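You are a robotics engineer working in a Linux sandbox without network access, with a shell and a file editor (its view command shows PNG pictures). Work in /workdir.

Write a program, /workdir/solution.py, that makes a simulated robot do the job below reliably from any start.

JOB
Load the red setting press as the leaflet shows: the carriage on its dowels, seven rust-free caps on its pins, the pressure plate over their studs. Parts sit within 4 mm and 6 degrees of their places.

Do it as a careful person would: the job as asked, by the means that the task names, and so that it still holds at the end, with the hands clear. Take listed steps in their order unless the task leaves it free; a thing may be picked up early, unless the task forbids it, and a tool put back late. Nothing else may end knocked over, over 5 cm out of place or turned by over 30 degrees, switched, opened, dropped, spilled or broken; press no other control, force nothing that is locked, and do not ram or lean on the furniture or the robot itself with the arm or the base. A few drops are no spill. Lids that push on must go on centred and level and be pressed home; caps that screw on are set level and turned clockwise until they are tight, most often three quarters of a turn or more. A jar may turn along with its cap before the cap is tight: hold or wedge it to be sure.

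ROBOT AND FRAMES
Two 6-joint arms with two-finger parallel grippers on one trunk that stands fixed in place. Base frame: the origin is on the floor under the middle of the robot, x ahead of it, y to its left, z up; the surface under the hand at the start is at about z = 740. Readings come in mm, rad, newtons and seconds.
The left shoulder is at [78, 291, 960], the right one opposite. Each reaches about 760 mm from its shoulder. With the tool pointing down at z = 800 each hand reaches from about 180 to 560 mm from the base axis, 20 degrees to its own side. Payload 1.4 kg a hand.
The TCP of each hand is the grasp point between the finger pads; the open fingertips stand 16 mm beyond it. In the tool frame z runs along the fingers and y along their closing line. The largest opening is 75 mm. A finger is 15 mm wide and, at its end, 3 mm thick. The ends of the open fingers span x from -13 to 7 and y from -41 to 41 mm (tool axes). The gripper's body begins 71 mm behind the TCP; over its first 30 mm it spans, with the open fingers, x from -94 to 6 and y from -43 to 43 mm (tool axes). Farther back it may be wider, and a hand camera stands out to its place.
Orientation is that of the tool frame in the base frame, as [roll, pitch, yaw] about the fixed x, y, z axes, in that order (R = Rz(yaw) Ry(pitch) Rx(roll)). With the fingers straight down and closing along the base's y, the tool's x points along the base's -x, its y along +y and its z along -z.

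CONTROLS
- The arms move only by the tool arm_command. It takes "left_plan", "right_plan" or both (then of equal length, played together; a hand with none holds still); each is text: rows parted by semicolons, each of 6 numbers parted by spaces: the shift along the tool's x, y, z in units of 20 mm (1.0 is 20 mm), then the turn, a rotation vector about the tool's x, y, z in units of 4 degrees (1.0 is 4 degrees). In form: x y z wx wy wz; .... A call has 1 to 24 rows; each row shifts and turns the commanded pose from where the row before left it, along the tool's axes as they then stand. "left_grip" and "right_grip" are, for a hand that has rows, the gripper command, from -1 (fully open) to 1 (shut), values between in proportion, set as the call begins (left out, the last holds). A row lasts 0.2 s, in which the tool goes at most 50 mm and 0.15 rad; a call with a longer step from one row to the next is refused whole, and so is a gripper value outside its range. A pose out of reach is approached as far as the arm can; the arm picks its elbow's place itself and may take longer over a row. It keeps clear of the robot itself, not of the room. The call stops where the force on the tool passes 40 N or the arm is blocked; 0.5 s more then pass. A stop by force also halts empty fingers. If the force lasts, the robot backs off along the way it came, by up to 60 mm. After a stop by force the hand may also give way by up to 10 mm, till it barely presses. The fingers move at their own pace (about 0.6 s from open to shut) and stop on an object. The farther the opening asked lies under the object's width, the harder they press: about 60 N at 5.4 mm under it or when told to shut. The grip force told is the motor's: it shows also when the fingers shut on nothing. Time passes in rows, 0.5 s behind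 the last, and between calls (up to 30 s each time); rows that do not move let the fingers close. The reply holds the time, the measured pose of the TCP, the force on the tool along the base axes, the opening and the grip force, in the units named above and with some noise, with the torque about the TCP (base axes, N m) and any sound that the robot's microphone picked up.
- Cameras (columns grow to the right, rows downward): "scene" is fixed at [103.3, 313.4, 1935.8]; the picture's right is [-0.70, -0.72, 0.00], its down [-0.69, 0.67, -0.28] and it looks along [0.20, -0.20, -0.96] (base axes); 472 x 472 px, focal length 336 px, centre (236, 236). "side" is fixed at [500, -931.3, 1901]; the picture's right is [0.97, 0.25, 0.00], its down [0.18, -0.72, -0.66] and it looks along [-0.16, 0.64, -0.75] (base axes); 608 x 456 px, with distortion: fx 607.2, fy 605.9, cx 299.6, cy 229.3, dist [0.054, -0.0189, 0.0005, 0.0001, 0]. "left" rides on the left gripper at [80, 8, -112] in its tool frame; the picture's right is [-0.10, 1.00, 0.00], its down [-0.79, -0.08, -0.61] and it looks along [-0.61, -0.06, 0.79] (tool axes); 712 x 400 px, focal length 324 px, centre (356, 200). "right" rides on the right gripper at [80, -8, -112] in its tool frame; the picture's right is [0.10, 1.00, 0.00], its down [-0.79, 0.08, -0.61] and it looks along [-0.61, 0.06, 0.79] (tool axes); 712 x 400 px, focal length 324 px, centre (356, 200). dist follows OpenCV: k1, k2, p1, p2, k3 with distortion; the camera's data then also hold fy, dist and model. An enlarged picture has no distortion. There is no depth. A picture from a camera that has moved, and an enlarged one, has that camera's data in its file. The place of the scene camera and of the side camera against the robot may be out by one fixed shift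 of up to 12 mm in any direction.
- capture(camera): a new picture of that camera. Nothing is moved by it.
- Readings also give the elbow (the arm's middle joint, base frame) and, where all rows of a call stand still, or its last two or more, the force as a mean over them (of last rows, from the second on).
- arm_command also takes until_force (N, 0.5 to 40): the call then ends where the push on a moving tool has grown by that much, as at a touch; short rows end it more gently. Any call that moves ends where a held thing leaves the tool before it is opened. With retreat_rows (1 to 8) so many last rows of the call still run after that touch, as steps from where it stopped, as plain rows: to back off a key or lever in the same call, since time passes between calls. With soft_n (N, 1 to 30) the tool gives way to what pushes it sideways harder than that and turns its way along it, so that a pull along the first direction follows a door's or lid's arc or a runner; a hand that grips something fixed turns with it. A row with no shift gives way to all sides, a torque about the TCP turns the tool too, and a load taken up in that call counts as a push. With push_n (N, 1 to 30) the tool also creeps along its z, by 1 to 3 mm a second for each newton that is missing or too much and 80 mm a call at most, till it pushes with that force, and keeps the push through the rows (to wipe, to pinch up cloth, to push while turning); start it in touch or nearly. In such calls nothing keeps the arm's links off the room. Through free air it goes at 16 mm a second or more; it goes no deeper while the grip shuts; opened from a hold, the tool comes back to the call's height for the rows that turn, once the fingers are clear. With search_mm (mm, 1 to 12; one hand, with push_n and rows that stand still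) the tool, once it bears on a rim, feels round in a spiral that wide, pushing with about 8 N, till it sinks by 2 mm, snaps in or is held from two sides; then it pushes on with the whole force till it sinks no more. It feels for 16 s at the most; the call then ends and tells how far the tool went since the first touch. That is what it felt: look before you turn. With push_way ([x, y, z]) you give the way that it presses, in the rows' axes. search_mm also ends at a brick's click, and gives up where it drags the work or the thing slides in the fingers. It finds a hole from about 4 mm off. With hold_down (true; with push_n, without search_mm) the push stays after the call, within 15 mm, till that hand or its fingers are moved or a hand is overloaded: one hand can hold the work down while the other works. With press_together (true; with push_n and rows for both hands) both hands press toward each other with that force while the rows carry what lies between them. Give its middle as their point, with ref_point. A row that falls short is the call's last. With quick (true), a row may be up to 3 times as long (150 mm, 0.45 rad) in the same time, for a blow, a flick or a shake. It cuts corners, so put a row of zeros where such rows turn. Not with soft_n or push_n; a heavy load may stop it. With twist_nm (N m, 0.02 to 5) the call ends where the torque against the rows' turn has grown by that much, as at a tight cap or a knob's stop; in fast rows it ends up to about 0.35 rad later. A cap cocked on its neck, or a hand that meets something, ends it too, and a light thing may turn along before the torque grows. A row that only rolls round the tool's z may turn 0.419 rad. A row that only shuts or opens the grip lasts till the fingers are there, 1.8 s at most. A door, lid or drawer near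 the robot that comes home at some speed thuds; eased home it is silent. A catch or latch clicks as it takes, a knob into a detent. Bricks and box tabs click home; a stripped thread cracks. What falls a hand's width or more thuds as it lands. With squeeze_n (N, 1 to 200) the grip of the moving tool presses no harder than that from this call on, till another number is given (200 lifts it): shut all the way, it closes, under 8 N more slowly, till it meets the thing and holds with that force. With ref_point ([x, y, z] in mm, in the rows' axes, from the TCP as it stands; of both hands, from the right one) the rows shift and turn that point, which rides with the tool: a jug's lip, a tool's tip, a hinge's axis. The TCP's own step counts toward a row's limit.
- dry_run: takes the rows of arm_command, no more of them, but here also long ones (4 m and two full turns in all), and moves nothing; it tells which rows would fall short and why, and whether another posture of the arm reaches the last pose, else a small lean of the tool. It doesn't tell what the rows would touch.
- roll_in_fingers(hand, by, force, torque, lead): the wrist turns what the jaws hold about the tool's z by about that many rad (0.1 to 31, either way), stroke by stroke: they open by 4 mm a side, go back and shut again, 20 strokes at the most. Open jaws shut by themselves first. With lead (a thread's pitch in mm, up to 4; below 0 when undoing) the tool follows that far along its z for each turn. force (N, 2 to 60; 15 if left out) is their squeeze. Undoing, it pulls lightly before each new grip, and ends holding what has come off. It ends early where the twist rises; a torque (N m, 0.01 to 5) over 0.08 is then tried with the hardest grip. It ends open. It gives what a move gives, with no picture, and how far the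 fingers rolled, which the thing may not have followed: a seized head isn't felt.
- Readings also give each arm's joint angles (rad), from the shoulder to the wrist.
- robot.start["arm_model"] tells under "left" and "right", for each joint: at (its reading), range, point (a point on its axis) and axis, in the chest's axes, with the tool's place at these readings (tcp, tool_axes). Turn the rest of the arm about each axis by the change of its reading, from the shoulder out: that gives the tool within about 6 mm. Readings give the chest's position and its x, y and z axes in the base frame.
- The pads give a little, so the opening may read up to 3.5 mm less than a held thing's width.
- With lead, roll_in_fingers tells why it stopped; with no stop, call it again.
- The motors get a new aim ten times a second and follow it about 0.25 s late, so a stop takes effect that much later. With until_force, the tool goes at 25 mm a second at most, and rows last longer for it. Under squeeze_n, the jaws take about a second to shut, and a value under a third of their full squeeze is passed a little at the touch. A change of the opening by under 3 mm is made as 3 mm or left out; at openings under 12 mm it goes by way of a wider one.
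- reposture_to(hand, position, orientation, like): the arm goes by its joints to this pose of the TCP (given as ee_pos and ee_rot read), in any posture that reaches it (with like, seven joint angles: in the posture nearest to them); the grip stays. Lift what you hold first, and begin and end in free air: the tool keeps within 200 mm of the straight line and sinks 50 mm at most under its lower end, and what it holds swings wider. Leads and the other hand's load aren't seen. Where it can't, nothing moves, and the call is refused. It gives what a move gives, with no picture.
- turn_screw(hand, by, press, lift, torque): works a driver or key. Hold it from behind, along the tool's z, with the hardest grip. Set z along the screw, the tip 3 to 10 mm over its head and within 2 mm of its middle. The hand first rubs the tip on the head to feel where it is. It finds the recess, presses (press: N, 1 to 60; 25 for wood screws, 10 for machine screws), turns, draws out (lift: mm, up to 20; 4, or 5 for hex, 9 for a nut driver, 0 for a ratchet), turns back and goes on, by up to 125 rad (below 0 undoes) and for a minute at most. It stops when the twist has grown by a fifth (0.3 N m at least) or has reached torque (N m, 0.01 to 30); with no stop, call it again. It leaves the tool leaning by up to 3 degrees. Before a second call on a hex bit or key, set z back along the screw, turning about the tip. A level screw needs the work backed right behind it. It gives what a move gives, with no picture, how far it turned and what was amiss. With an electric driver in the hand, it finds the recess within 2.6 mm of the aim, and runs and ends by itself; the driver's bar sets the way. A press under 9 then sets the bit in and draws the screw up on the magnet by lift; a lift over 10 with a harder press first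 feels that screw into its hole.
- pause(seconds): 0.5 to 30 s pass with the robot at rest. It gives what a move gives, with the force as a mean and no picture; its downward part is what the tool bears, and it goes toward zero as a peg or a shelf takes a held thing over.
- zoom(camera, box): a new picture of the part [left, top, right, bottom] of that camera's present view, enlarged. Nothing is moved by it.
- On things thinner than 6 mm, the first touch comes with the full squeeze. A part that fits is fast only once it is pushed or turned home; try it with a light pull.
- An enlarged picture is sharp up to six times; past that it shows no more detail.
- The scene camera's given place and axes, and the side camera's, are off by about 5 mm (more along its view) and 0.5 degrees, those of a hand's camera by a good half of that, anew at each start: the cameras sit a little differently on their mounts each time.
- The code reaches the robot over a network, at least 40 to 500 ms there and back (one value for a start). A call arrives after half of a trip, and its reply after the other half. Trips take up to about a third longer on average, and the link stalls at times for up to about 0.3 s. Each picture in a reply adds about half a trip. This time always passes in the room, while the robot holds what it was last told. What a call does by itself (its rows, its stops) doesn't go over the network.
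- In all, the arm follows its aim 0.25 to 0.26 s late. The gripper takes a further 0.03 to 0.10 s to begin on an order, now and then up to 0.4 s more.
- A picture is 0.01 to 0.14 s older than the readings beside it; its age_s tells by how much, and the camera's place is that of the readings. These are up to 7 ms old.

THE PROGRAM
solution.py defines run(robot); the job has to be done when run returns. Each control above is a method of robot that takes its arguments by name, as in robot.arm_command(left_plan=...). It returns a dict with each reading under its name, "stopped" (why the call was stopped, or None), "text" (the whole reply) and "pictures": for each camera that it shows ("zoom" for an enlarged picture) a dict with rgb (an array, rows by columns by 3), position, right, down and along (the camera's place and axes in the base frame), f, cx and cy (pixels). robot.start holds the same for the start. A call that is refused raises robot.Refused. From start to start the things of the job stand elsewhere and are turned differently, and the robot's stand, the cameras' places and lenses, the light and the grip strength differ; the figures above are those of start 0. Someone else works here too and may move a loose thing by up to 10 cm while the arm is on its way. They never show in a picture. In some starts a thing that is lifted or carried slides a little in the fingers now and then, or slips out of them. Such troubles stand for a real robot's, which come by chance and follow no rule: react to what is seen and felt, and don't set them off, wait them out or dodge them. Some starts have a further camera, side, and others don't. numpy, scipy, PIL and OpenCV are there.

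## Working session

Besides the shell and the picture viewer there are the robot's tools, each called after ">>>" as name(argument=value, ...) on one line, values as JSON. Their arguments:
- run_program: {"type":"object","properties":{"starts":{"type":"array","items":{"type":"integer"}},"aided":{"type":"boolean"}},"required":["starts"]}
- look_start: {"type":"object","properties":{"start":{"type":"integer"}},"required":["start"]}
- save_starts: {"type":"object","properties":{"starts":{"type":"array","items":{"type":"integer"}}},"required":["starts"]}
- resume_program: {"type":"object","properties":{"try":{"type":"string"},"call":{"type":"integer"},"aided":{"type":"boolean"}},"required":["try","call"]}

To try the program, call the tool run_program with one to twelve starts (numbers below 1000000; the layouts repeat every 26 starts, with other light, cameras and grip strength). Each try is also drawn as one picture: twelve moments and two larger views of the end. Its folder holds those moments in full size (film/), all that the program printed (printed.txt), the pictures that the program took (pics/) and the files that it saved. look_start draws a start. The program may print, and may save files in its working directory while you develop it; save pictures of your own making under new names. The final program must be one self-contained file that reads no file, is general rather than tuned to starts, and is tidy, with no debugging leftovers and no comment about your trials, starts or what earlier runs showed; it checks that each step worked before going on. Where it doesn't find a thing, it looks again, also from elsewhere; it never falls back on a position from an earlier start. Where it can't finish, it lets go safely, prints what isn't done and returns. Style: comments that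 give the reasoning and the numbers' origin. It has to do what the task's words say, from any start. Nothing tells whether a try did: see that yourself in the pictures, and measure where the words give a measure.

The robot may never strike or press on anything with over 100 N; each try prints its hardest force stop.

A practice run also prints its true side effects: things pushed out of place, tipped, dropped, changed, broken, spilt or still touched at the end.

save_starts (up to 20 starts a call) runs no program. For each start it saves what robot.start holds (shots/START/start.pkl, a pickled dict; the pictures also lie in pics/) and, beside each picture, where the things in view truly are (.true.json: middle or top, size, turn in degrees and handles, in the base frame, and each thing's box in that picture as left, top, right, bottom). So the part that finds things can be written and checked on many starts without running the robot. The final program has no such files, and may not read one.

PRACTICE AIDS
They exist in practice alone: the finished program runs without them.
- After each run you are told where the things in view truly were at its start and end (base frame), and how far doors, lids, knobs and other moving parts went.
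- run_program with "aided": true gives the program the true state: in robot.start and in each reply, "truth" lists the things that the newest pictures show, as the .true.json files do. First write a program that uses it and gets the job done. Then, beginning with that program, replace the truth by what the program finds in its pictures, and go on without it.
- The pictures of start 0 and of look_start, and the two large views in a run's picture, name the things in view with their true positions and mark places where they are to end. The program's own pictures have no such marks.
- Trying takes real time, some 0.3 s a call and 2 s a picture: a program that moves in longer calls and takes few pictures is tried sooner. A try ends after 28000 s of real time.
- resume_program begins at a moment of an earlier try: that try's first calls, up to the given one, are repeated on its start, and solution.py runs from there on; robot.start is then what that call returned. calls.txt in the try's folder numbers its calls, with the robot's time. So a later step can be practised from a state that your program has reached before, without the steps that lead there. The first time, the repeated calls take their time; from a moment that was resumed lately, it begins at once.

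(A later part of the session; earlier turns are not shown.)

```bash
cd /workdir; cat src/i_job.py | sed -n 1,290p
```

```text
# ======================================================================================
# Getting about and looking round.
# ======================================================================================
PARKED = 135 * DEG        # swung back this far, an arm neither hides the table nor is in the other's way


def in_sight(C, points, blockers):
    """Which points a hand's camera at the pose C shows; its picture spans 1.1 by 0.62 times the depth each way."""
    Q = apply(inv(C), points)
    return (np.abs(Q[:, :2]) < Q[:, 2:] * (1.05, 0.58)).all(1) & unhidden(Q, blockers)


class Scout:
    def __init__(self, robot):
        self.world, self.active, self.calibrated = World(robot), None, []

    def balls(self, arm):
        balls = hand_balls(arm.gap)
        return np.vstack([balls, placed([arm.load.T], arm.load.balls)[0]]) if arm.load else balls

    def approach(self, arm, T, **options):
        stopped = arm.go(T, **options)
        if stopped:
            raise Trouble(f"the hand was stopped ({stopped})")

    def rise(self, arm, by):
        self.approach(arm, shifted(arm.tool(), by * UP), within=3.0)

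    def travel(self, arm, T):
        """Goes to T above all loose things, since any of them may have been moved meanwhile."""
        balls = placed([arm.tool()], self.balls(arm))[0]
        low = TABLE + LOOSE_TOP + 10 - (balls[:, 2] - balls[:, 3]).min()
        if low > 5:
            self.rise(arm, low)
        way = find_way(arm, self.world.room(arm, cover=True), self.balls(arm), arm.tool(), T)
        if way is None:
            raise Trouble("there is no free way")
        stopped = arm.follow(way, pace=30.0)
        if stopped:
            raise Trouble(f"the arm was stopped on its way ({stopped})")
        self.approach(arm, T, within=2.0)

    def drawn_in(self, arm, azimuth=None):
        """So high and so near to its base, the hand can swing all round; without an azimuth it is parked."""
        azimuth = PARKED * np.sign(ARM_BASE[arm.hand][1]) if azimuth is None else azimuth
        return from_polar(arm, (azimuth, 240, 1000), tool_axes(0, 10 * DEG))

    def swing(self, arm, azimuth=None):
        first = self.drawn_in(arm, polar(arm, arm.tool())[0][0])
        stopped = arm.follow(sweep(arm, arm.tool(), first) + sweep(arm, first, self.drawn_in(arm, azimuth)), pace=40.0)
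        if stopped:
            raise Trouble(f"the arm was stopped on its way ({stopped})")

    def begin(self):
        """Clears the fixed cameras' view, then finds the press and what stands round it."""
        world = self.world
        for arm in world.arms:
            self.swing(arm)
        if not any(world.find_press(world.capture(name), name) for name in world.cameras):
            for arm in world.arms:
                for azimuth in (-45, 0, 45):
                    if not world.press:
                        self.swing(arm, azimuth * DEG)
                        world.find_press(arm.picture())
                self.swing(arm)
        if not world.press:
            raise Trouble("the press is not to be seen")
        for name in world.cameras:
            if any(world.lacks(kind) for kind in KINDS):
                world.survey(name)

    def use(self, arm):
        """Only one arm is out at a time."""
        if self.active and self.active is not arm:
            self.travel(self.active, self.drawn_in(self.active))
        self.active = arm
        if arm and arm not in self.calibrated:
            self.calibrate(arm)

    def calibrate(self, arm):
        """The fingers tell where the camera sits on the hand, and the press tells the joints' errors."""
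        belief, sightings = self.world.belief, 0
        azimuth = polar(arm, self.world.press.world())[0][0]
        for radius, swing, tilt in ((290, 0, 25), (330, 0.25, 5), (260, -0.15, 15), (310, 0.1, 35)):
            swing *= np.sign(azimuth)
            self.travel(arm, from_polar(arm, (azimuth - swing, radius, 1000), tool_axes(2 * swing, tilt * DEG)))
            picture = arm.picture()
            outline = fit(picture, gripper_shape(round(arm.gap, 1)), *belief.predict(arm.camera, arm.fingers), [])
            if outline and outline.score > MATCH:
                belief.measure(arm.camera, arm.fingers, outline)
            if self.world.sight_press(picture):
                self.world.observe(picture)
                sightings += 1
            if sightings == 2:
                self.calibrated.append(arm)
                return
        raise Trouble(f"the {arm.hand} hand's camera does not show the press")

    def look(self, arm, wanted=None):
        """Measures what the hand's camera shows, and keeps an eye out for what is missing."""
        picture = arm.picture()
        seen = self.world.observe(picture)
        self.world.seek([picture], wanted)
        return seen

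    def viewpoints(self, arm, points, but=None):
        """Free tool poses from which the hand's camera sees the points, best first."""
        middle, poses, costs = points.mean(0), [], []
        azimuth = polar(arm, pose(middle))[0][0]
        for distance, tilt, swing in itertools.product((210, 250, 300, 370, 450), range(-25, 51, 15),
                                                       range(-100, 101, 20)):
            R = tool_axes(azimuth + swing * DEG, tilt * DEG)
            # 22 degrees ahead of the tool's z lies the part of the picture that the fingers leave free.
            sight = R @ (-math.sin(22 * DEG), 0, math.cos(22 * DEG))
            T = pose(middle - distance * sight - R @ arm.camera.T[:3, 3], R)
            if slack(arm, T) > 0.08:
                poses.append(T)
                costs.append(distance / 100 + abs(swing) / 80 + abs(tilt - 15) / 40)
        if not poses:
            return []
        room, ranked = clearance(arm, self.world.room(arm, cover=True), poses, self.balls(arm)), []
        for T, cost, free in zip(poses, costs, room):
            if free > 14:
                C = T @ arm.camera.T
                ranked.append((cost + 6 * (1 - in_sight(C, points, self.world.blockers(C, but, False)).mean()), T))
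        return [T for _, T in sorted(ranked, key=lambda r: r[0])]

    def inspect(self, arm, thing):
        """Has a hand's camera measure a thing from close by, from up to three sides."""
        self.use(arm)
        views = self.viewpoints(arm, thing.points()[::5], thing)
        for _ in range(3):
            if not views or thing not in self.world.things:
                break
            first = views[0]
            views = [T for T in views if np.linalg.norm(((T - first) @ arm.camera.T)[:3, 3]) > 90]
            with contextlib.suppress(Trouble):
                self.travel(arm, first)
                if thing in self.look(arm):
                    return True
        return False

    def trace(self):
        """Looks round where things have vanished, since what is not known cannot be kept clear of."""
        world = self.world
        while world.lost and self.active:
            kind, colour, place = world.lost.pop()
            for T in self.viewpoints(self.active, place + ring_points((0, 0), [(110, 30)]))[:1] * world.lacks(kind):
                self.travel(self.active, T)
                self.look(self.active, (kind, colour))

    def find(self, kind, colour):
        """The loose things of a kind and colour.  If none is known, the fixed cameras look again,
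        then the hands go over the table, first where the scene camera cannot see."""
        world = self.world
        self.trace()
        for name in world.cameras:
            if not world.loose(kind, colour):
                self.use(None)
                world.survey(name, (kind, colour))
        places = world.free(kind, world.table(25.0)) + 30 * UP
        C = world.cameras["scene"].world()
        reach = np.array([np.linalg.norm(places[:, :2] - base[:2], axis=1) for base in ARM_BASE.values()])
        urgency = 1000 * ~unhidden(apply(inv(C), places), world.blockers(C)) - reach.min(0)
        left = reach.min(0) < 800
        while not world.loose(kind, colour) and left.any():
            i = np.flatnonzero(left)[urgency[left].argmax()]
            arm, apart = world.arms[reach[:, i].argmin()], np.linalg.norm(places - places[i], axis=1)
            views = self.viewpoints(arm, places[left & (apart < 90)])
            left &= apart > (30 if views else 90)
            for T in views[:1]:
                with contextlib.suppress(Trouble):        # with no way to this view, a neighbour's will do
                    self.use(arm)
                    self.travel(arm, T)
                    self.look(arm, (kind, colour))
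                    # A place is done when it has been seen from near, with room round it for a whole thing.
                    C = arm.camera.world()
                    Q = apply(inv(C), places)
                    left &= ~(unhidden(Q, world.blockers(C)) & (np.abs(Q[:, :2]) < Q[:, 2:] * (0.85, 0.45)).all(1)
                              & (Q[:, 2] < 400))
        if kind == "cap" and colour not in world.may_lie and not world.loose(kind, colour):
            world.may_lie.add(colour)
            return self.find(kind, colour)
        return world.loose(kind, colour)


# ======================================================================================
# The job.
# ======================================================================================
class Seat:
    """Where a thing is to go: a pose on another thing, how far above it their parts begin to overlap,
    and from how high it has to come straight down."""

    def __init__(self, base, T, depth=0.0, lift=LIFT):
        self.base, self.T, self.depth, self.lift, self.thing = base, T, depth, lift, None

    def world(self):
        return self.base.world() @ self.T

    def moved(self, X):
        return Seat(self.base, self.T @ X)

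    def bears(self, thing):
        """The job allows 4 mm and 6 degrees; a quarter of that is left for the error of measuring."""
        X = inv(self.world()) @ thing.world()
        yaw = 0 if thing.kind == "cap" else wrap(yaw_of(X), 2 * math.pi / SYMMETRY[thing.kind])
        return (np.linalg.norm(X[:2, 3]) < 3 and abs(X[2, 3]) < 3
                and max(lean_of(X), abs(yaw)) < 4.5 * DEG)


Plan = collections.namedtuple("Plan", "cost arm holds hold goal")


class Job(Scout):
    def __init__(self, robot):
        super().__init__(robot)
        self.tried = []        # the arms and tool poses of the holds that have not got a thing anywhere

    # ---------------------------------------------------------------- planning a transfer
    def plan(self, thing, seat):
        """The arm and the hold to take a thing with, and where to: its seat, or a free spot from which another
        hold or the other arm gets it there.  A fallen cap may first have to be laid where it can be stood up."""
        ends, arms, start = HOLDS[thing.kind], self.world.arms, thing.world()
        rooms = [self.world.room(arm, thing) for arm in arms]
        costs = lambda holds, T, lift=LIFT: np.array([holds.at(arm, room, T, lift) for arm, room in zip(arms, rooms)])
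        takes, plans = {}, [Plan(np.inf, None, None, None, None)]
        for holds in [ends] * (lean_of(start) < 95 * DEG) + SIDE_HOLDS * thing.fallen():
            take = costs(holds, start) + holds.cost
            for arm, T in self.tried:
                # A hold that has failed, and those within 25 mm and 25 degrees of it, give way to others.
                X = inv(T) @ start @ holds.poses
                alike = ((np.linalg.norm(X[:, :3, 3], axis=1) < 25)
                         & (np.einsum("nii->n", X[:, :3, :3]) > 1 + 2 * math.cos(25 * DEG)))
                take[arms.index(arm)] += 6 * alike.reshape(holds.size)
            if np.isfinite(take).any():
                takes[holds] = take
        takes = dict(sorted(takes.items(), key=lambda item: (item[0] is not ends, item[1].min()))[:3])

        def consider(goal, there, onward):
            """there: the end holds' costs at the goal; onward: what is left to pay from there."""
            for holds in takes if np.isfinite(onward) else ():
                if holds is ends or goal is not seat:
                    total = takes[holds] + holds.any_turn(there if holds is ends else costs(holds, goal.world()))
                    i, j = divmod(int(total.argmin()), len(holds.poses))
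                    plans.append(Plan(total.min() + onward, arms[i], holds, holds.poses[j], goal))

        best = lambda: min(plans, key=lambda plan: plan.cost)
        leave = ends.any_turn(costs(ends, seat.world(), seat.lift))
        consider(seat, leave, 0)
        for spot in self.spots(thing) if takes and best().cost > 14 else ():
            there, detour = costs(ends, spot.world()), 5 + np.linalg.norm((spot.world() - start)[:3, 3]) / 200
            for k in range(36 // SYMMETRY[thing.kind]):
                rolled = np.roll(there, -k, -1)
                onward = (rolled + ends.cost + leave).min() + detour
                consider(spot.moved(flat(0, 0, 0, HEADINGS[k])), rolled, onward)
            for Z in LYING[::3] if thing.fallen() and best().cost > onward + 20 else ():
                lying = costs(ends, spot.world() @ Z)
                consider(spot.moved(Z), lying, (lying + ends.cost + ends.any_turn(there)).min() + onward + 15)
        return best()

    def spots(self, thing):
        """Free spots on the table, well apart: the nearest, and those in easy reach of both arms, or of one."""
        world, half = self.world, 40.0 if thing.fallen() else KINDS[thing.kind].half
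        places, C = world.table(15.0), world.cameras["scene"].world()
        # Where the scene camera cannot see, there may stand something that is not known.
        fixed = [(shape, X, 0.0) for shape, X, _ in world.blockers(C)
                 if shape in (SHAPES["press"], SHAPES["trunk"])]
        blind = places[~unhidden(apply(inv(C), places + 40 * UP), fixed)]
        others = Room([(t.shape, t.world()) for t in world.things if t is not thing and not t.arm]
                      + [(SHAPES["trunk"], flat(0, 0, -60))])
        inside = (np.abs(apply(inv(world.press.world()), places)[:, :2] - (-18, 52)) < np.array([198, 588]) - half)
        places = places[inside.all(1) & (others.each(places + 4 * UP, half) > 22)
                        & (cdist(places, blind).min(1, initial=np.inf) > half + 15)]
        spots, (left, right) = [], ARM_BASE.values()
        for centres, easy in ([([thing.middle()], 0)] + [([left, right], 380)] * 4
                              + [([base], easy) for base in (left, right) for easy in (260, 400, 520)]):
            if len(places):
                best = places[np.abs(cdist(places[:, :2], np.array(centres)[:, :2]) - easy).max(1).argmin()]
                spots.append(Seat(world.press, inv(world.press.world()) @ flat(*best)))
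                places = places[np.linalg.norm(places - best, axis=1) > 60]
        return spots

    def best_turn(self, arm, seat, count):
        """The cost and the turn, of so many, that suit best for setting down the load as it is held now."""
        turns = np.array(turned(np.arange(count) * 360 / count))
        cost = pose_costs(arm, self.world.room(arm), seat.world() @ turns @ inv(arm.load.T), arm.holds.balls,
                          seat.lift, leeway=1.0)
        return cost.min(), turns[cost.argmin()]
```

```bash
cd /workdir; cat src/i_job.py | sed -n 290,530p
```

```text
        return cost.min(), turns[cost.argmin()]

    # ---------------------------------------------------------------- taking
    def descend(self, arm, thing, hold, balls):
        """Brings the tool to a pose in a thing's frame from above, aiming anew from each picture."""
        goal = lambda rise: shifted(thing.world() @ hold, rise * UP)
        there, tips = placed([goal(0)], balls)[0], apply(goal(0), (6, 0, 16))[2]
        over = thing.points()[:, 2].max() + 8 - tips
        entry = max(TABLE + LOOSE_TOP + 10 - (there[:, 2] - there[:, 3]).min(), over + 4)
        self.travel(arm, goal(entry))
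        seen = False
        for rise in [entry] + [over] * bool(over < entry - 20) + [0.0]:
            if rise == 0 and not seen:
                raise Trouble(f"the {thing.kind} does not show before the fingers")
            self.approach(arm, goal(rise), within=2.0, until_force=TOUCH)
            seen |= thing in self.look(arm)
            if thing not in self.world.things:
                raise Trouble(f"the {thing.kind} is not where it was")
            if clearance(arm, self.world.room(arm, thing), [goal(0)], balls)[0] < -1:
                raise Trouble(f"something has come too near to the {thing.kind}")
            self.approach(arm, goal(rise), within=1.5 if rise else 1.0)

    def take(self, arm, thing, holds, hold):
        arm.open(holds.opening)
        self.descend(arm, thing, hold, holds.balls)
        if arm.open(0) or not holds.gripped(arm.gap):
            arm.open(min(OPEN, max(holds.opening, arm.gap + 9)))
            raise Trouble(f"the fingers did not close on the {thing.kind} as they should")
        T = inv(arm.tool()) @ thing.world()
        T[1, 3] -= apply(T, apply(hold, PINCH))[1]        # the fingers centre it
        thing.put(T, sigma(1.5, 1.5, 1.5, 1.5), arm)
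        arm.load, arm.holds, thing.seated = thing, holds, False
        arm.loosen(0.0)

    def check_load(self, arm):
        """Measures how the load sits in the fingers, where it may have slid."""
        thing = arm.load
        thing.doubt(sigma(0.3, 0.3, 0.3, 0.3))
        if not arm.holds.gripped(arm.gap):
            raise Trouble(f"the {thing.kind} has slipped out")
        if thing not in self.look(arm):
            raise Trouble(f"the {thing.kind} does not show in the fingers")

    def draw_near(self, plate):
        """A plate that no hold reaches is hooked by a hole and slid over the table to where one does."""
        world, holds = self.world, HOLDS["plate"]
        rooms = {arm: world.room(arm, plate) for arm in world.arms}
        arm = max(world.arms, key=lambda arm: best_hook(arm, rooms[arm], plate.world())[0])
        if not self.inspect(arm, plate):
            raise Trouble("the plate is not where it was")
        rooms = {arm: world.room(arm, plate) for arm in world.arms}
        free, hook = best_hook(arm, rooms[arm], plate.world())
        pulls = list(slides(arm, rooms[arm], plate.world(), hook)) if free > 0 else []
        if not pulls:
            raise Trouble("the plate is out of reach")
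        # The slide is not exact, so it goes to where there are many good holds.
        merits = [sum(np.exp(-(holds.at(a, rooms[a], P) + holds.cost) / 5).sum() for a in rooms) for _, P in pulls]
        end, P = pulls[int(np.argmax(merits))]
        pull = (end - hook)[:3, 3]
        arm.open(0)
        self.descend(arm, plate, inv(plate.world()) @ hook, HOOK)
        plate.T = P
        world.forget(plate)
        arm.follow([shifted(arm.tool(), pull)], pace=5.0, until_force=25)
        arm.follow([shifted(arm.tool(), -5 * unit(pull))])       # off the hole's wall
        self.rise(arm, LIFT)

    # ---------------------------------------------------------------- setting down
    def lower(self, arm, seat, goal):
        """Lowers the load to 1.5 mm over its seat, aiming anew from each picture; False if it catches."""
        for rise in [seat.depth + 6] + [10.0] * (seat.depth > 30) + [1.5]:
            if arm.go(goal(rise), within=2.0, until_force=TOUCH):
                return False
            for _ in range(3):
                self.check_load(arm)
                miss = offset(arm.tool(), goal(rise))
                if rise < seat.depth and np.linalg.norm(miss * (1, 1, 0.5, 40, 40, 40)) > 4:
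                    return False        # it has been pushed round in the fingers
                # The dowels and the studs leave 2 mm of play; the pins' cones guide a cap.
                if arm.go(goal(rise), within=0.55 if seat.depth and rise < 30 else 1.5):
                    return False
                if np.linalg.norm(miss[:2]) < 1.5:
                    break
        return True

    def set_down(self, arm, seat):
        thing = arm.load
        for attempt in range(3):
            cost, Z = self.best_turn(arm, seat, SYMMETRY[thing.kind])
            if not np.isfinite(cost):
                raise Trouble(f"the {thing.kind} cannot be set down there as it is held")
            goal = lambda rise: shifted(seat.world() @ Z @ inv(thing.T), rise * UP)
            self.travel(arm, goal(seat.lift))
            self.check_load(arm)
            if np.linalg.norm(offset(arm.tool(), goal(seat.lift))[:3]) > 5 and attempt < 2:
                continue        # it has slid, so the hand's room has to be checked again
            if self.lower(arm, seat, goal):
                return self.release(arm, seat)
            if not seat.depth and np.linalg.norm(offset(arm.tool(), goal(0))[:3]) < 12:
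                arm.ease()        # on a bare spot, that is the table: far from the press its height is less sure
                return self.release(arm, seat)
            if seat.depth and attempt:
                # Aiming by sight has failed before: feel for the way in, with a light push.
                arm.wait(push_n=8, search_mm=4, push_way=[float(v) for v in -arm.tool()[2, :3]])
            self.check_load(arm)
            if seat.bears(thing):
                return self.release(arm, seat)
            self.rise(arm, (goal(seat.lift) - arm.tool())[2, 3])
        raise Trouble(f"the {thing.kind} does not go onto its seat")

    def release(self, arm, seat):
        thing, T = arm.load, arm.load.world()
        arm.open(arm.holds.opening)
        thing.put(T if seat.depth or lean_of(T) > 25 * DEG else flat(*T[:2, 3], TABLE, yaw_of(T)),
                  thing.spread(1.5, 1.5, 1.5, 1))
        arm.load, seat.thing, thing.seated, self.tried = None, thing, seat.depth > 0, []
        arm.loosen(0.0)
        self.look(arm)
        self.rise(arm, thing.points()[:, 2].max() + 25 - apply(arm.tool(), (6, 0, 16))[2])

    def let_go(self, seat=None):
        """Empties the hand after a failed step.  What it still holds is stood on a free spot, by touch."""
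        arm = self.active
        if not (arm and arm.load):
            return
        thing, T = arm.load, arm.load.world()
        arm.open(0)
        if arm.gap < 5:
            arm.load = None
            if seat and np.linalg.norm((T - seat.world())[:2, 3]) < 12:
                # Lost right over its seat, it has most likely dropped onto it; that is looked at first.
                thing.put(flat(*seat.world()[:3, 3], yaw_of(T)), thing.spread(2, 2, 2, 2))
                seat.thing, thing.seated = thing, True
            else:
                self.world.forget(thing)
            return
        spots = [spot.moved(Z) for spot in self.spots(thing) for Z in turned([0]) + LYING[::3] * thing.fallen()]
        options = [(*self.best_turn(arm, spot, 36), spot) for spot in spots]
        for cost, Z, spot in sorted(options, key=lambda option: option[0]):
            if not np.isfinite(cost) or arm.gap < 5:
                break
            goal = lambda rise: shifted(spot.world() @ Z @ inv(thing.T), rise * UP)
            try:
                self.travel(arm, goal(LIFT))
            except Trouble:
                continue
            self.look(arm)
            arm.follow([goal(-4)], pace=5.0, until_force=TOUCH)
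            return self.release(arm, spot)
        raise Trouble(f"there is no spot to put the {thing.kind} down")

    # ---------------------------------------------------------------- the steps
    def bring(self, things, seat):
        """Takes the handiest of these things to its seat, or a step nearer to it."""
        thing, plan = min(((thing, self.plan(thing, seat)) for thing in things),
                          key=lambda pair: pair[1].cost + 30 * max(0, SURE - pair[0].score))
        colour = thing.colour()
        if not self.inspect(plan.arm or min(self.world.arms, key=lambda arm: polar(arm, thing.world())[0][1]), thing):
            if thing in self.world.things and not thing.seated:
                self.world.forget(thing)
            raise Trouble(f"the {thing.kind} is not where it was")
        if thing.colour() != colour:
            raise Trouble("from close by the cap has another colour")
        _, arm, holds, hold, goal = self.plan(thing, seat)
        if not arm:
            if thing.kind != "plate" or thing.seated:
                thing.set_aside = not thing.seated        # it may be a false find, so others are sought
                raise Trouble(f"there is no hold for the {thing.kind}")
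            return self.draw_near(thing)
        self.tried.append((arm, thing.world() @ hold))
        self.use(arm)
        self.take(arm, thing, holds, hold)
        seat.thing = None
        self.rise(arm, LIFT)
        self.check_load(arm)
        self.set_down(arm, goal)

    def fill(self, seat, kind, colour=None):
        """Puts a thing on a seat and sees that it sits there; whatever fails is looked at and tried anew."""
        reason = f"the {kind} does not sit right"
        for _ in range(16):
            try:
                self.let_go(seat)
                if seat.thing and not self.inspect(self.active, seat.thing):
                    self.world.forget(seat.thing)
                    seat.thing = None
                if seat.thing and seat.bears(seat.thing):
                    return
                things = [seat.thing] if seat.thing else self.find(kind, colour)
                if not things:
                    reason = f"no such {kind} is to be seen within reach"
                    break
                self.bring(things, seat)
            except Trouble as trouble:
                reason = str(trouble)
        raise Trouble(reason)

    def load_press(self, todo):
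        """The leaflet's steps in their order; each is struck off todo when it is done."""
        self.begin()
        bed = Seat(self.world.press, pose((0, 0, BED)), DOWEL_TOP - BED)
        self.fill(bed, "carriage")
        todo.pop(0)
        carriage, pins = bed.thing, {}
        for pin, colour in CAPS:
            # From 92 mm up, a cap passes over those that are seated.
            pins[pin] = Seat(carriage, pose((*PINS[pin], COLLAR)), PIN_TOP - COLLAR, 92.0)
            self.fill(pins[pin], "cap", colour)
            todo.pop(0)
        for pin, colour in CAPS:
            if pins[pin].thing.missed or not pins[pin].bears(pins[pin].thing):
                self.fill(pins[pin], "cap", colour)
        # The caps have play on their pins, so the plate is aimed at their studs as they stand.
        ring = np.array(PINS[1:])
        studs = np.array([apply(inv(carriage.world()) @ pins[pin].thing.world(), CAP_TOP * UP) for pin in range(1, 7)])
        yaw = (ring[:, 0] * studs[:, 1] - ring[:, 1] * studs[:, 0]).sum() / (ring ** 2).sum()
        self.fill(Seat(carriage, flat(*studs.mean(0)[:2], COLLAR + CAP_SHOULDER, yaw), CAP_TOP - CAP_SHOULDER, 40.0),
                  "plate")
        todo.pop(0)


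# The leaflet: blue in the middle, then olive on the front left pin and every other one, then bright between them.
CAPS = [(0, "blue"), (1, "olive"), (5, "olive"), (3, "olive"), (6, "bright"), (2, "bright"), (4, "bright")]


def run(robot):
    job = Job(robot)
    todo = ["the carriage"] + [f"the {colour} cap of pin {pin}" for pin, colour in CAPS] + ["the pressure plate"]
    try:
        job.load_press(todo)
    except (Trouble, robot.Refused) as trouble:
        print(f"Stopped: {trouble}. Not in place: {', '.join(todo)}.")
    try:
        job.let_go()
        job.use(None)
    except (Trouble, robot.Refused) as trouble:
        print(f"The {job.active.hand} hand is not parked: {trouble}.")
    if not todo:
        print("The press is loaded.")
```

```bash
cd /workdir; cat src/h_world.py
```

```text
# ======================================================================================
# The world: what is known of the things, and how it is brought up to date from pictures.
# ======================================================================================
def turned(degrees, T=np.eye(4)):
    return [flat(0, 0, 0, a * DEG) @ T for a in degrees]


def tipped(degrees, step):
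    """A cap that leans by so much, resting on the origin, toward every step degrees."""
    R = turn([0, degrees * DEG, 0])
    points = thing_balls(SHAPES["cap"])[:, :3] @ R.T
    return turned(range(0, 360, step), pose(-points[points[:, 2] < points[:, 2].min() + 0.5].mean(0), R))


# A right fit has 0.65 to 0.9 of its outline on edges (bright caps on the grey table least), a wrong one under 0.5.
# The tray's ribs, though, can pass for nearly 0.8 of the tray's rim, or of a cap that is free to lie in any way.
ABSENT, MATCH, LIKELY, SURE, CERTAIN = 0.5, 0.56, 0.62, 0.73, 0.8
# For each kind, largest first: how many there are, its least half width, the search's step and stances, and the
# score that finds one.
Kind = collections.namedtuple("Kind", "count half step stances score")
KINDS = {"tray": Kind(1, 68.0, 8.0, turned(range(0, 180, 6)), CERTAIN),
         "carriage": Kind(1, 68.0, 6.0, turned(np.arange(0, 60, 7.5)), SURE),
         "plate": Kind(1, 68.0, 6.0, turned(range(0, 60, 10)), SURE),
         "cap": Kind(8, CAP_RADIUS, 3.0, turned([0]), LIKELY)}
# A cap that has slipped out may lie on the table, rest on or against something, or stick in a cell of the tray.
LYING = tipped(90, 10)
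LEANING = tipped(22, 45) + tipped(45, 24) + tipped(68, 15)
PROPPED = turned([0]) + LEANING + tipped(90, 12) + tipped(110, 15)
STUCK = LEANING + tipped(120, 15) + tipped(138, 20) + tipped(158, 40) + tipped(180, 360)
END_FOR_END = pose(2 * CAP_MIDDLE * UP, turn([math.pi, 0, 0]))        # the coarse search may mistake a cap's ends


class Thing(Frame):
    def __init__(self, belief, kind, T):
        super().__init__(belief, T, np.zeros(6))
        self.kind, self.shape, self.balls = kind, SHAPES[kind], thing_balls(SHAPES[kind])
        self.seated = self.missed = self.set_aside = False
        self.score, self.votes = 0.0, {}        # its best fit, and the colours that it has shown

    def points(self):
        return apply(self.world(), self.balls[:, :3])

    def middle(self):
        points = self.points()
        return (points.min(0) + points.max(0)) / 2

    def colour(self):
        return max(self.votes, key=self.votes.get, default=None)

    def fallen(self):
        return self.kind == "cap" and lean_of(self.world()) > 12 * DEG

    def spread(self, shift, yaw, height=0.4, lean=0.1):
        """Standard deviations for a thing that rests on something level; a standing cap has no yaw."""
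        if self.fallen():
            return sigma(shift, max(height, shift / 3), max(lean, yaw / 2), yaw)
        return sigma(shift, height, lean, 0 if self.kind == "cap" else yaw)

    def doubt(self, spread):
        self.belief.P[self.index, self.index] += np.square(spread)


def cap_colour(picture, X, blockers):
    """The colour of a cap's side, and how many pixels' worth of it shows."""
    profile = [(18.6, 18), (18.6, 28), (18.6, 38), (18.6, 48), (17.3, 55), (13.5, 60.6)]
    P = ring_points((0, 0), profile, 24)
    normals = unit(P - np.minimum(P[:, 2:], 47) * UP) @ X[:3, :3].T
    Q = apply(X, P)
    Q = Q[((unit(Q) * normals).sum(1) < -0.3) & picture.shows(Q) & unhidden(Q, blockers)]
    if len(Q) < 8:
        return None, 0
    u = picture.pixels(Q).astype(int)
    r, g, b = np.median(picture.image[u[:, 1], u[:, 0]], 0) + 1
    # The black tray has a green of up to 70.  A bright cap has 65 or more even in the shade, and 115 on its side.
    if g < 55 + 35 * math.sin(lean_of(picture.camera.world() @ X)) and 0.95 < b / g < 1.4:
        return None, 0
    # Blue to green is about 1.8 for blue caps, 1.0 for bright ones and 0.75 for the others, which are darker too.
    # Red to green is 1.7 for rust and 1.0 for olive; it is asked last, as bright caps mirror the press.
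    colour = "blue" if b > 1.4 * g else "bright" if b / g + g / 400 > 1.1 else "rusty" if r > 1.36 * g else "olive"
    return colour, len(Q) * picture.f / X[2, 3]


class World:
    def __init__(self, robot):
        self.robot, self.belief, self.things, self.press = robot, Belief(), [], None
        self.lost = []                                                # what has vanished, and from where
        self.may_lie = set()                                          # the colours of caps that may have fallen
        self.ghosts = []                                              # the axes of fallen caps that were not there
        self.arms = [Arm(robot, hand, self.belief) for hand in HANDS]
        self.probe = Frame(self.belief, np.eye(4), np.zeros(6))       # stands in for a thing that is sought
        self.cameras = {name: Frame(self.belief, camera_pose(data), sigma(9, 12, 0.6, 0.6))
                        for name, data in robot.start["pictures"].items() if name not in HANDS}

    def capture(self, name):
        return Picture(self.robot.capture(camera=name)["pictures"][name], self.cameras[name])

    def zoom(self, name, point, span):
        """An enlarged picture of a fixed camera, about span mm high, round a point."""
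        data, camera = self.robot.start["pictures"][name], self.cameras[name]
        Q, size = apply(inv(camera.world()), point), np.array(data["rgb"].shape[1::-1])
        half = size / 2 * np.clip(span * data["f"] / Q[2] / size[1], 0.1, 1)
        middle = np.clip((data["cx"], data["cy"]) + data["f"] * Q[:2] / Q[2], half, size - half)
        box = [int(v) for v in np.r_[middle - half, middle + half]]
        return Picture(self.robot.zoom(camera=name, box=box)["pictures"]["zoom"], camera)

    def blockers(self, C, but=None, arms=True):
        """All that may hide something from a camera at the pose C."""
        view = inv(C)
        found = [(t.shape, view @ t.world(), 1.0) for t in self.things if t is not but]
        # No picture measures the trunk, so a camera's place against it may be out by a centimetre.
        found += [(SHAPES["bench"], view @ self.press.world(), -2.0), (SHAPES["trunk"], view, 10.0)]
        for arm in self.arms if arms else ():
            found += [(gripper_shape(round(arm.gap)), view @ arm.tool(), 2.5), (arm.links(), view, 0.0)]
        return found

    def try_at(self, picture, kind, T, spread, blockers):
        self.probe.put(T, spread)
        return fit(picture, SHAPES[kind], *self.belief.predict(picture.camera, self.probe), blockers)

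    def add(self, kind, T, spread, picture, outline, blockers):
        """A new thing that rests as T does, as far as spread says, but at the place and yaw of an outline."""
        d = offset(T, picture.camera.world() @ outline.X)
        thing = Thing(self.belief, kind, nudge(T, d * (spread > sigma(0, 2, 1, 0))))
        thing.doubt(spread)
        self.accept(picture, thing, outline, blockers)
        self.things.append(thing)
        return thing

    def find_press(self, whole, name=None):
        """The press is the largest red thing whose edges fit; name is that of a camera that can enlarge it."""
        r, g, b = whole.image.transpose(2, 0, 1)
        red = (r > 1.3 * np.maximum(g, b) + 10) & (g - b < 0.25 * (r - g))        # pale red too, but no orange
        red = cv2.morphologyEx(red.astype(np.uint8), cv2.MORPH_CLOSE, np.ones((5, 5)))
        _, _, stats, middles = cv2.connectedComponentsWithStats(red)
        C, steps = whole.camera.world(), np.arange(-120, 121, 6.0)
        for i in 1 + np.argsort(-stats[1:, cv2.CC_STAT_AREA])[:3]:
            # The red's middle lies about 130 mm behind the press's origin, and as high over it.
            ray = C[:3, :3] @ np.r_[(middles[i] - whole.centre) / whole.f, 1]
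            point = C[:3, 3] + ray * (TABLE + 130 - C[2, 3]) / min(ray[2], -0.2)
            picture = self.zoom(name, point, 800) if name else whole
            around, guesses = np.array([(point[0] + x, point[1] + y, TABLE) for x in steps for y in steps]), []
            for stance in turned(range(-90, 91, 5)):       # it opens toward the robot
                guesses += scan(picture, SHAPES["press"], around - 130 * stance[:3, 0], 6, [stance], 1)
            fits = [(self.try_at(picture, "press", T, sigma(6, 1, 0.2, 2.5), []), T)
                    for _, T in sorted(guesses, key=lambda guess: -guess[0])[:4]]
            best, T = max(fits, key=lambda f: f[0].score if f[0] else 0, default=(None, None))
            if best and best.score > LIKELY and best.share > 0.25:
                self.press = self.add("press", T, sigma(30, 0, 0, 10), picture, best, [])
                return True
        return False

    def sight_press(self, picture):
        """Measures the press with a camera whose pose is only roughly known; False if it does not show plainly.
        Its many parallel edges can catch a wide search one edge off, so the best of ten scattered ones is taken."""
        camera, shape = picture.camera, self.press.shape
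        (X, known), blockers = self.belief.predict(camera, self.press), self.blockers(camera.world(), self.press)
        fits = [fit(picture, shape, nudge(X, d), known, blockers)
                for d in np.random.default_rng(0).multivariate_normal(np.zeros(6), known, 9)]
        best = fit(picture, shape, X, known, blockers, [outline.X for outline in fits if outline])
        plain = bool(best and best.score > SURE and best.share > 0.2)
        if plain:
            self.belief.measure(camera, self.press, best)
        return plain

    def uncovered(self, places):
        """Those places that neither the leaflet, whose drawings look like caps, nor the bench's other things cover."""
        return places[Room([(SHAPES["bench"], self.press.world())]).each(places + 20 * UP) > 15]

    def table(self, step):
        grid = np.stack(np.meshgrid(np.arange(-222, 400, step), np.arange(-540, 645, step), [0.0]), -1).reshape(-1, 3)
        return self.uncovered(apply(self.press.world(), grid))

    def free(self, kind, places):
        """Those places (raised to the tray's floor for a cap in it) where the known things leave this kind room."""
        places, others = places.copy(), []
        for thing in self.things:
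            if {thing.kind, kind} != {"tray", "cap"}:
                others += [] if thing.arm else [(thing.shape, thing.world())]
            elif kind == "cap":
                inside = (np.abs(apply(inv(thing.world()), places)[:, :2]) < TRAY_HALF).all(1)
                places[inside, 2] = TABLE + TRAY_FLOOR
        return places[Room(others).each(places + 4 * UP, 0.6 * KINDS[kind].half) > 0]

    def floors(self, places):
        """The places, raised onto what is low enough to fall on: the tray, the press's floor, the carriage."""
        room = Room([(t.shape, t.world()) for t in self.things if not t.arm])
        for _ in range(11):
            places = places + 4 * (room.each(places + 2 * UP) < 0)[:, None] * UP
        return places[room.each(places + 2 * UP) >= 0]

    def tiles(self, name, places, span=430.0):
        """Enlarged pictures of a fixed camera that together show all these places."""
        view = inv(self.cameras[name].world())
        Q = apply(view, places)
        u, step = Q[:, :2] / Q[:, 2:], 0.68 * span / np.median(Q[:, 2])
        count = np.ceil(np.ptp(u, axis=0) / step + 1e-6)
        cell = np.minimum((u - u.min(0)) / (np.ptp(u, axis=0) + 1e-6) * count, count - 1).astype(int)
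        for c in np.unique(cell, axis=0):
            mine = (cell == c).all(1)
            middle = np.r_[(u[mine].min(0) + u[mine].max(0)) / 2, 1] * Q[mine, 2].mean()
            yield self.zoom(name, apply(inv(view), middle) + 25 * UP, span)

    def accept(self, picture, thing, outline, blockers):
        self.belief.measure(picture.camera, thing, outline)
        thing.score, thing.missed = max(thing.score, outline.score), False
        if thing.kind == "cap" and not (thing.arm or thing.seated):
            colour, weight = cap_colour(picture, outline.X, blockers)
            if colour:
                thing.votes[colour] = thing.votes.get(colour, 0) + weight

    def match(self, picture, thing, blockers):
        """A known thing's best outline, and the spread by which it must have moved to be there (or None).
        The wide search is for what may have slid in the fingers, sit askew on its seat, or lie on an edge."""
        X, known = self.belief.predict(picture.camera, thing)
        if thing is self.press:
            return fit(picture, thing.shape, X, known, blockers), None
        axes = np.kron(np.eye(2), (inv(thing.arm.tool()) @ picture.camera.world() if thing.arm
                                   else picture.camera.world())[:3, :3])
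        widened = lambda spread: known + axes.T @ np.diag(spread ** 2) @ axes
        moved = sigma(2, 2, 2, 2) if thing.arm else thing.spread(3, 2)
        best = fit(picture, thing.shape, X, widened(moved / 2), blockers)
        if best is None:
            return None, None
        if thing.arm:
            doubtful, wide, least = best.merit < 0.9 * thing.score, sigma(7, 7, 7, 7), 0
        elif thing.seated:
            doubtful, wide, least = best.score < MATCH, thing.spread(3, 3, 6, 5), 0
        else:
            doubtful, wide, least = thing.fallen() and best.score < SURE, sigma(5, 5, 7, 6), SURE
        other = fit(picture, thing.shape, X, widened(wide), blockers, [best.X]) if doubtful else None
        if other and other.score > least and other.merit > best.merit + 0.07:
            best, moved = other, wide
        d = offset(X, best.X)
        return best, moved if d @ np.linalg.solve(known, d) > 20 else None

    def observe(self, picture):
        """Measures the known things in a picture and returns the outlines of those that were seen.
        A loose thing that should have shown plainly, but does not, is forgotten."""
        seen, camera = {}, picture.camera
        # What the hand holds comes first as it hides the rest, then the large things, which tell the camera's pose.
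        for thing in sorted(self.things, key=lambda t: (not t.arm, -len(t.shape.points))):
            if thing.kind == "tray" and camera.arm:
                continue        # from close by, its ribs pass for its rim
            blockers = self.blockers(camera.world(), thing)
            outline, moved = self.match(picture, thing, blockers)
            if thing is self.press and camera.arm and outline and outline.score > CERTAIN and outline.surprise >= 30:
                camera.arm.doubt()        # the press is bolted down, so it is the arm that is not as believed
                outline, moved = self.match(picture, thing, blockers)
            if outline and outline.score > MATCH and outline.surprise < 30 and outline.share > 0.12:
                if moved is not None:
                    thing.doubt(moved)
                self.accept(picture, thing, outline, blockers)
                seen[thing] = outline
            elif outline and outline.score < ABSENT and outline.share > 0.5:
                thing.missed = True
                if not (thing is self.press or thing.seated or thing.arm):
                    self.forget(thing)
        return seen

    def forget(self, thing):
        self.things.remove(thing)
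        if thing.score > SURE:
            self.may_lie.add(thing.colour())
        if thing.fallen() and not thing.arm:
            self.ghosts.append(apply(thing.world(), np.outer((0, CAP_MIDDLE, CAP_TOP), UP)))
        self.lost.append((thing.kind, thing.colour(), np.r_[thing.middle()[:2], TABLE]))

    def lacks(self, kind):
        return sum(t.kind == kind and t.score > LIKELY and not t.set_aside for t in self.things) < KINDS[kind].count

    def loose(self, kind, colour):
        return [t for t in self.things if t.kind == kind and t.colour() == colour and not (t.seated or t.set_aside)]

    def in_view(self, picture, step):
        """The places on the table that a picture shows; those of a hand's camera only up to 480 mm away."""
        places = self.table(step)
        Q = apply(inv(picture.camera.world()), places)
        return places[picture.shows(Q, 0) & (Q[:, 2] < (480 if picture.camera.arm else np.inf))]

    def unhidden(self, picture, places, height):
        C = picture.camera.world()
        return places[unhidden(apply(inv(C), places + height * UP), self.blockers(C))]

    def discover(self, picture, kind):
        """Adds the standing things of a kind that a picture shows and that are not known yet."""
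        count, _, step, stances, least = KINDS[kind]
        places = self.free(kind, self.in_view(picture, step))
        if kind == "cap":
            places = self.unhidden(picture, places, 55)
        spread = sigma(step, 0.5, 0.1, 0 if kind == "cap" else 3)
        for _, T in scan(picture, SHAPES[kind], places, step, stances, 2 + count):
            blockers = self.blockers(picture.camera.world())
            # The carriage's pins look the same every 60 degrees; only its rim tells how it is turned.
            fits = [(self.try_at(picture, kind, T @ Z, spread, blockers), T @ Z)
                    for Z in turned(range(0, 360, 60) if kind == "carriage" else [0])]
            best, T = max(fits, key=lambda f: f[0].score if f[0] else 0)
            if best and best.score > least and best.share > (0.4 if kind == "tray" else 0.55):
                place = np.r_[(picture.camera.world() @ best.X)[:2, 3], TABLE]
                if len(self.free(kind, self.uncovered(place[None]))):
                    self.add(kind, T, spread * (4, 4, 1, 1, 1, 3), picture, best, blockers)
                    if count == 1:
                        return

    def fallen_caps(self, picture, colour):
        """Matches for such a cap that lies on the table, leans on something, or rests on top of something.
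        Each is a merit and what add takes.  A pose that has proved false before gives way to others."""
        C, others = picture.camera.world(), Room([(t.shape, t.world()) for t in self.things if not t.arm])
        places, blockers = self.unhidden(picture, self.floors(self.in_view(picture, 4.0)), 25), self.blockers(C)
        low, near = places[:, 2] < TABLE + 1, others.each(places + 10 * UP, 40) < 0
        cells = self.free("cap", places * (1, 1, 0) + TABLE * UP)
        tight, free = sigma(4, 0.5, 0.3, 6), sigma(4, 6, 7, 6)
        for where, stances, spread, tries, least in ((places[low], LYING, tight, 4, LIKELY),
                                                     (places[low & near], PROPPED, free, 3, SURE),
                                                     (places[~low], PROPPED, free, 10, CERTAIN),
                                                     (cells[cells[:, 2] > TABLE], STUCK, free, 6, CERTAIN)):
            guesses = [T for _, T in scan(picture, SHAPES["cap"], where, 4.0, stances, tries)]
            for T in guesses + [T @ END_FOR_END for T in guesses if stances is LYING]:
                outline = self.try_at(picture, "cap", T, spread, blockers)
                if not outline or outline.share < 0.55 or cap_colour(picture, outline.X, blockers)[0] != colour:
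                    continue
                axis = apply(C @ outline.X, np.outer((0, CAP_MIDDLE, CAP_TOP), UP))
                score = outline.score - 0.04 * sum(np.linalg.norm(axis - ghost, axis=1).max() < 10
                                                   for ghost in self.ghosts)
                touches = others.each(apply(C @ outline.X, thing_balls(SHAPES["cap"])[:, :3])).min() < 5
                if score > least and others.each(axis)[1] > 6 and (touches or stances is LYING):
                    yield score - least / 2, (T, spread * (4, 4, 1, 1, 1, 3), picture, outline, blockers)

    def seek(self, pictures, wanted=None):
        """Seeks the kinds that are not all known.  A wanted cap (kind, colour) is also sought on its side, but only
        if it may have fallen, since so free a search makes false finds."""
        cap_wanted = lambda: wanted and wanted[0] == "cap" and (self.lacks("cap") or not self.loose(*wanted))
        for kind, picture in itertools.product(KINDS, pictures):
            if (self.lacks(kind) or kind == "cap" and cap_wanted()) and not (kind == "tray" and picture.camera.arm):
                self.discover(picture, kind)
        matches = [match for picture in pictures if cap_wanted() and wanted[1] in self.may_lie
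                   for match in self.fallen_caps(picture, wanted[1])]
        if matches:
            self.add("cap", *max(matches, key=lambda match: match[0])[1])

    def survey(self, name, wanted=None):
        """Looks over the whole table with a fixed camera."""
        self.observe(self.zoom(name, self.press.middle(), 600))
        pictures = list(self.tiles(name, self.table(20.0)))
        for picture in pictures:
            self.observe(picture)
        self.seek(pictures, wanted)

    def room(self, arm, but=None, cover=False):
        """The obstacles for an arm; with cover, also all the room that a loose thing could have been moved to."""
        extra, k = Shape(1), -np.sign(ARM_BASE[arm.hand][1])
        extra.block(box_points((-350, 125), (k * 235, k * 700), (870, 1300)))        # the other arm, parked
        extra.block(box_points((-118, 176), (-452, 452), (782, 888)))                # the robot keeps off its board
        obstacles = [(t.shape, t.world()) for t in self.things if t is not but and not t.arm]
        if cover:
            extra.block(apply(self.press.world(), box_points((-228, 468), (-548, 652), (0, LOOSE_TOP))))
        return Room(obstacles + [(SHAPES["bench"], self.press.world()), (SHAPES["trunk"], np.eye(4)),
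                                 (extra, np.eye(4))])
```

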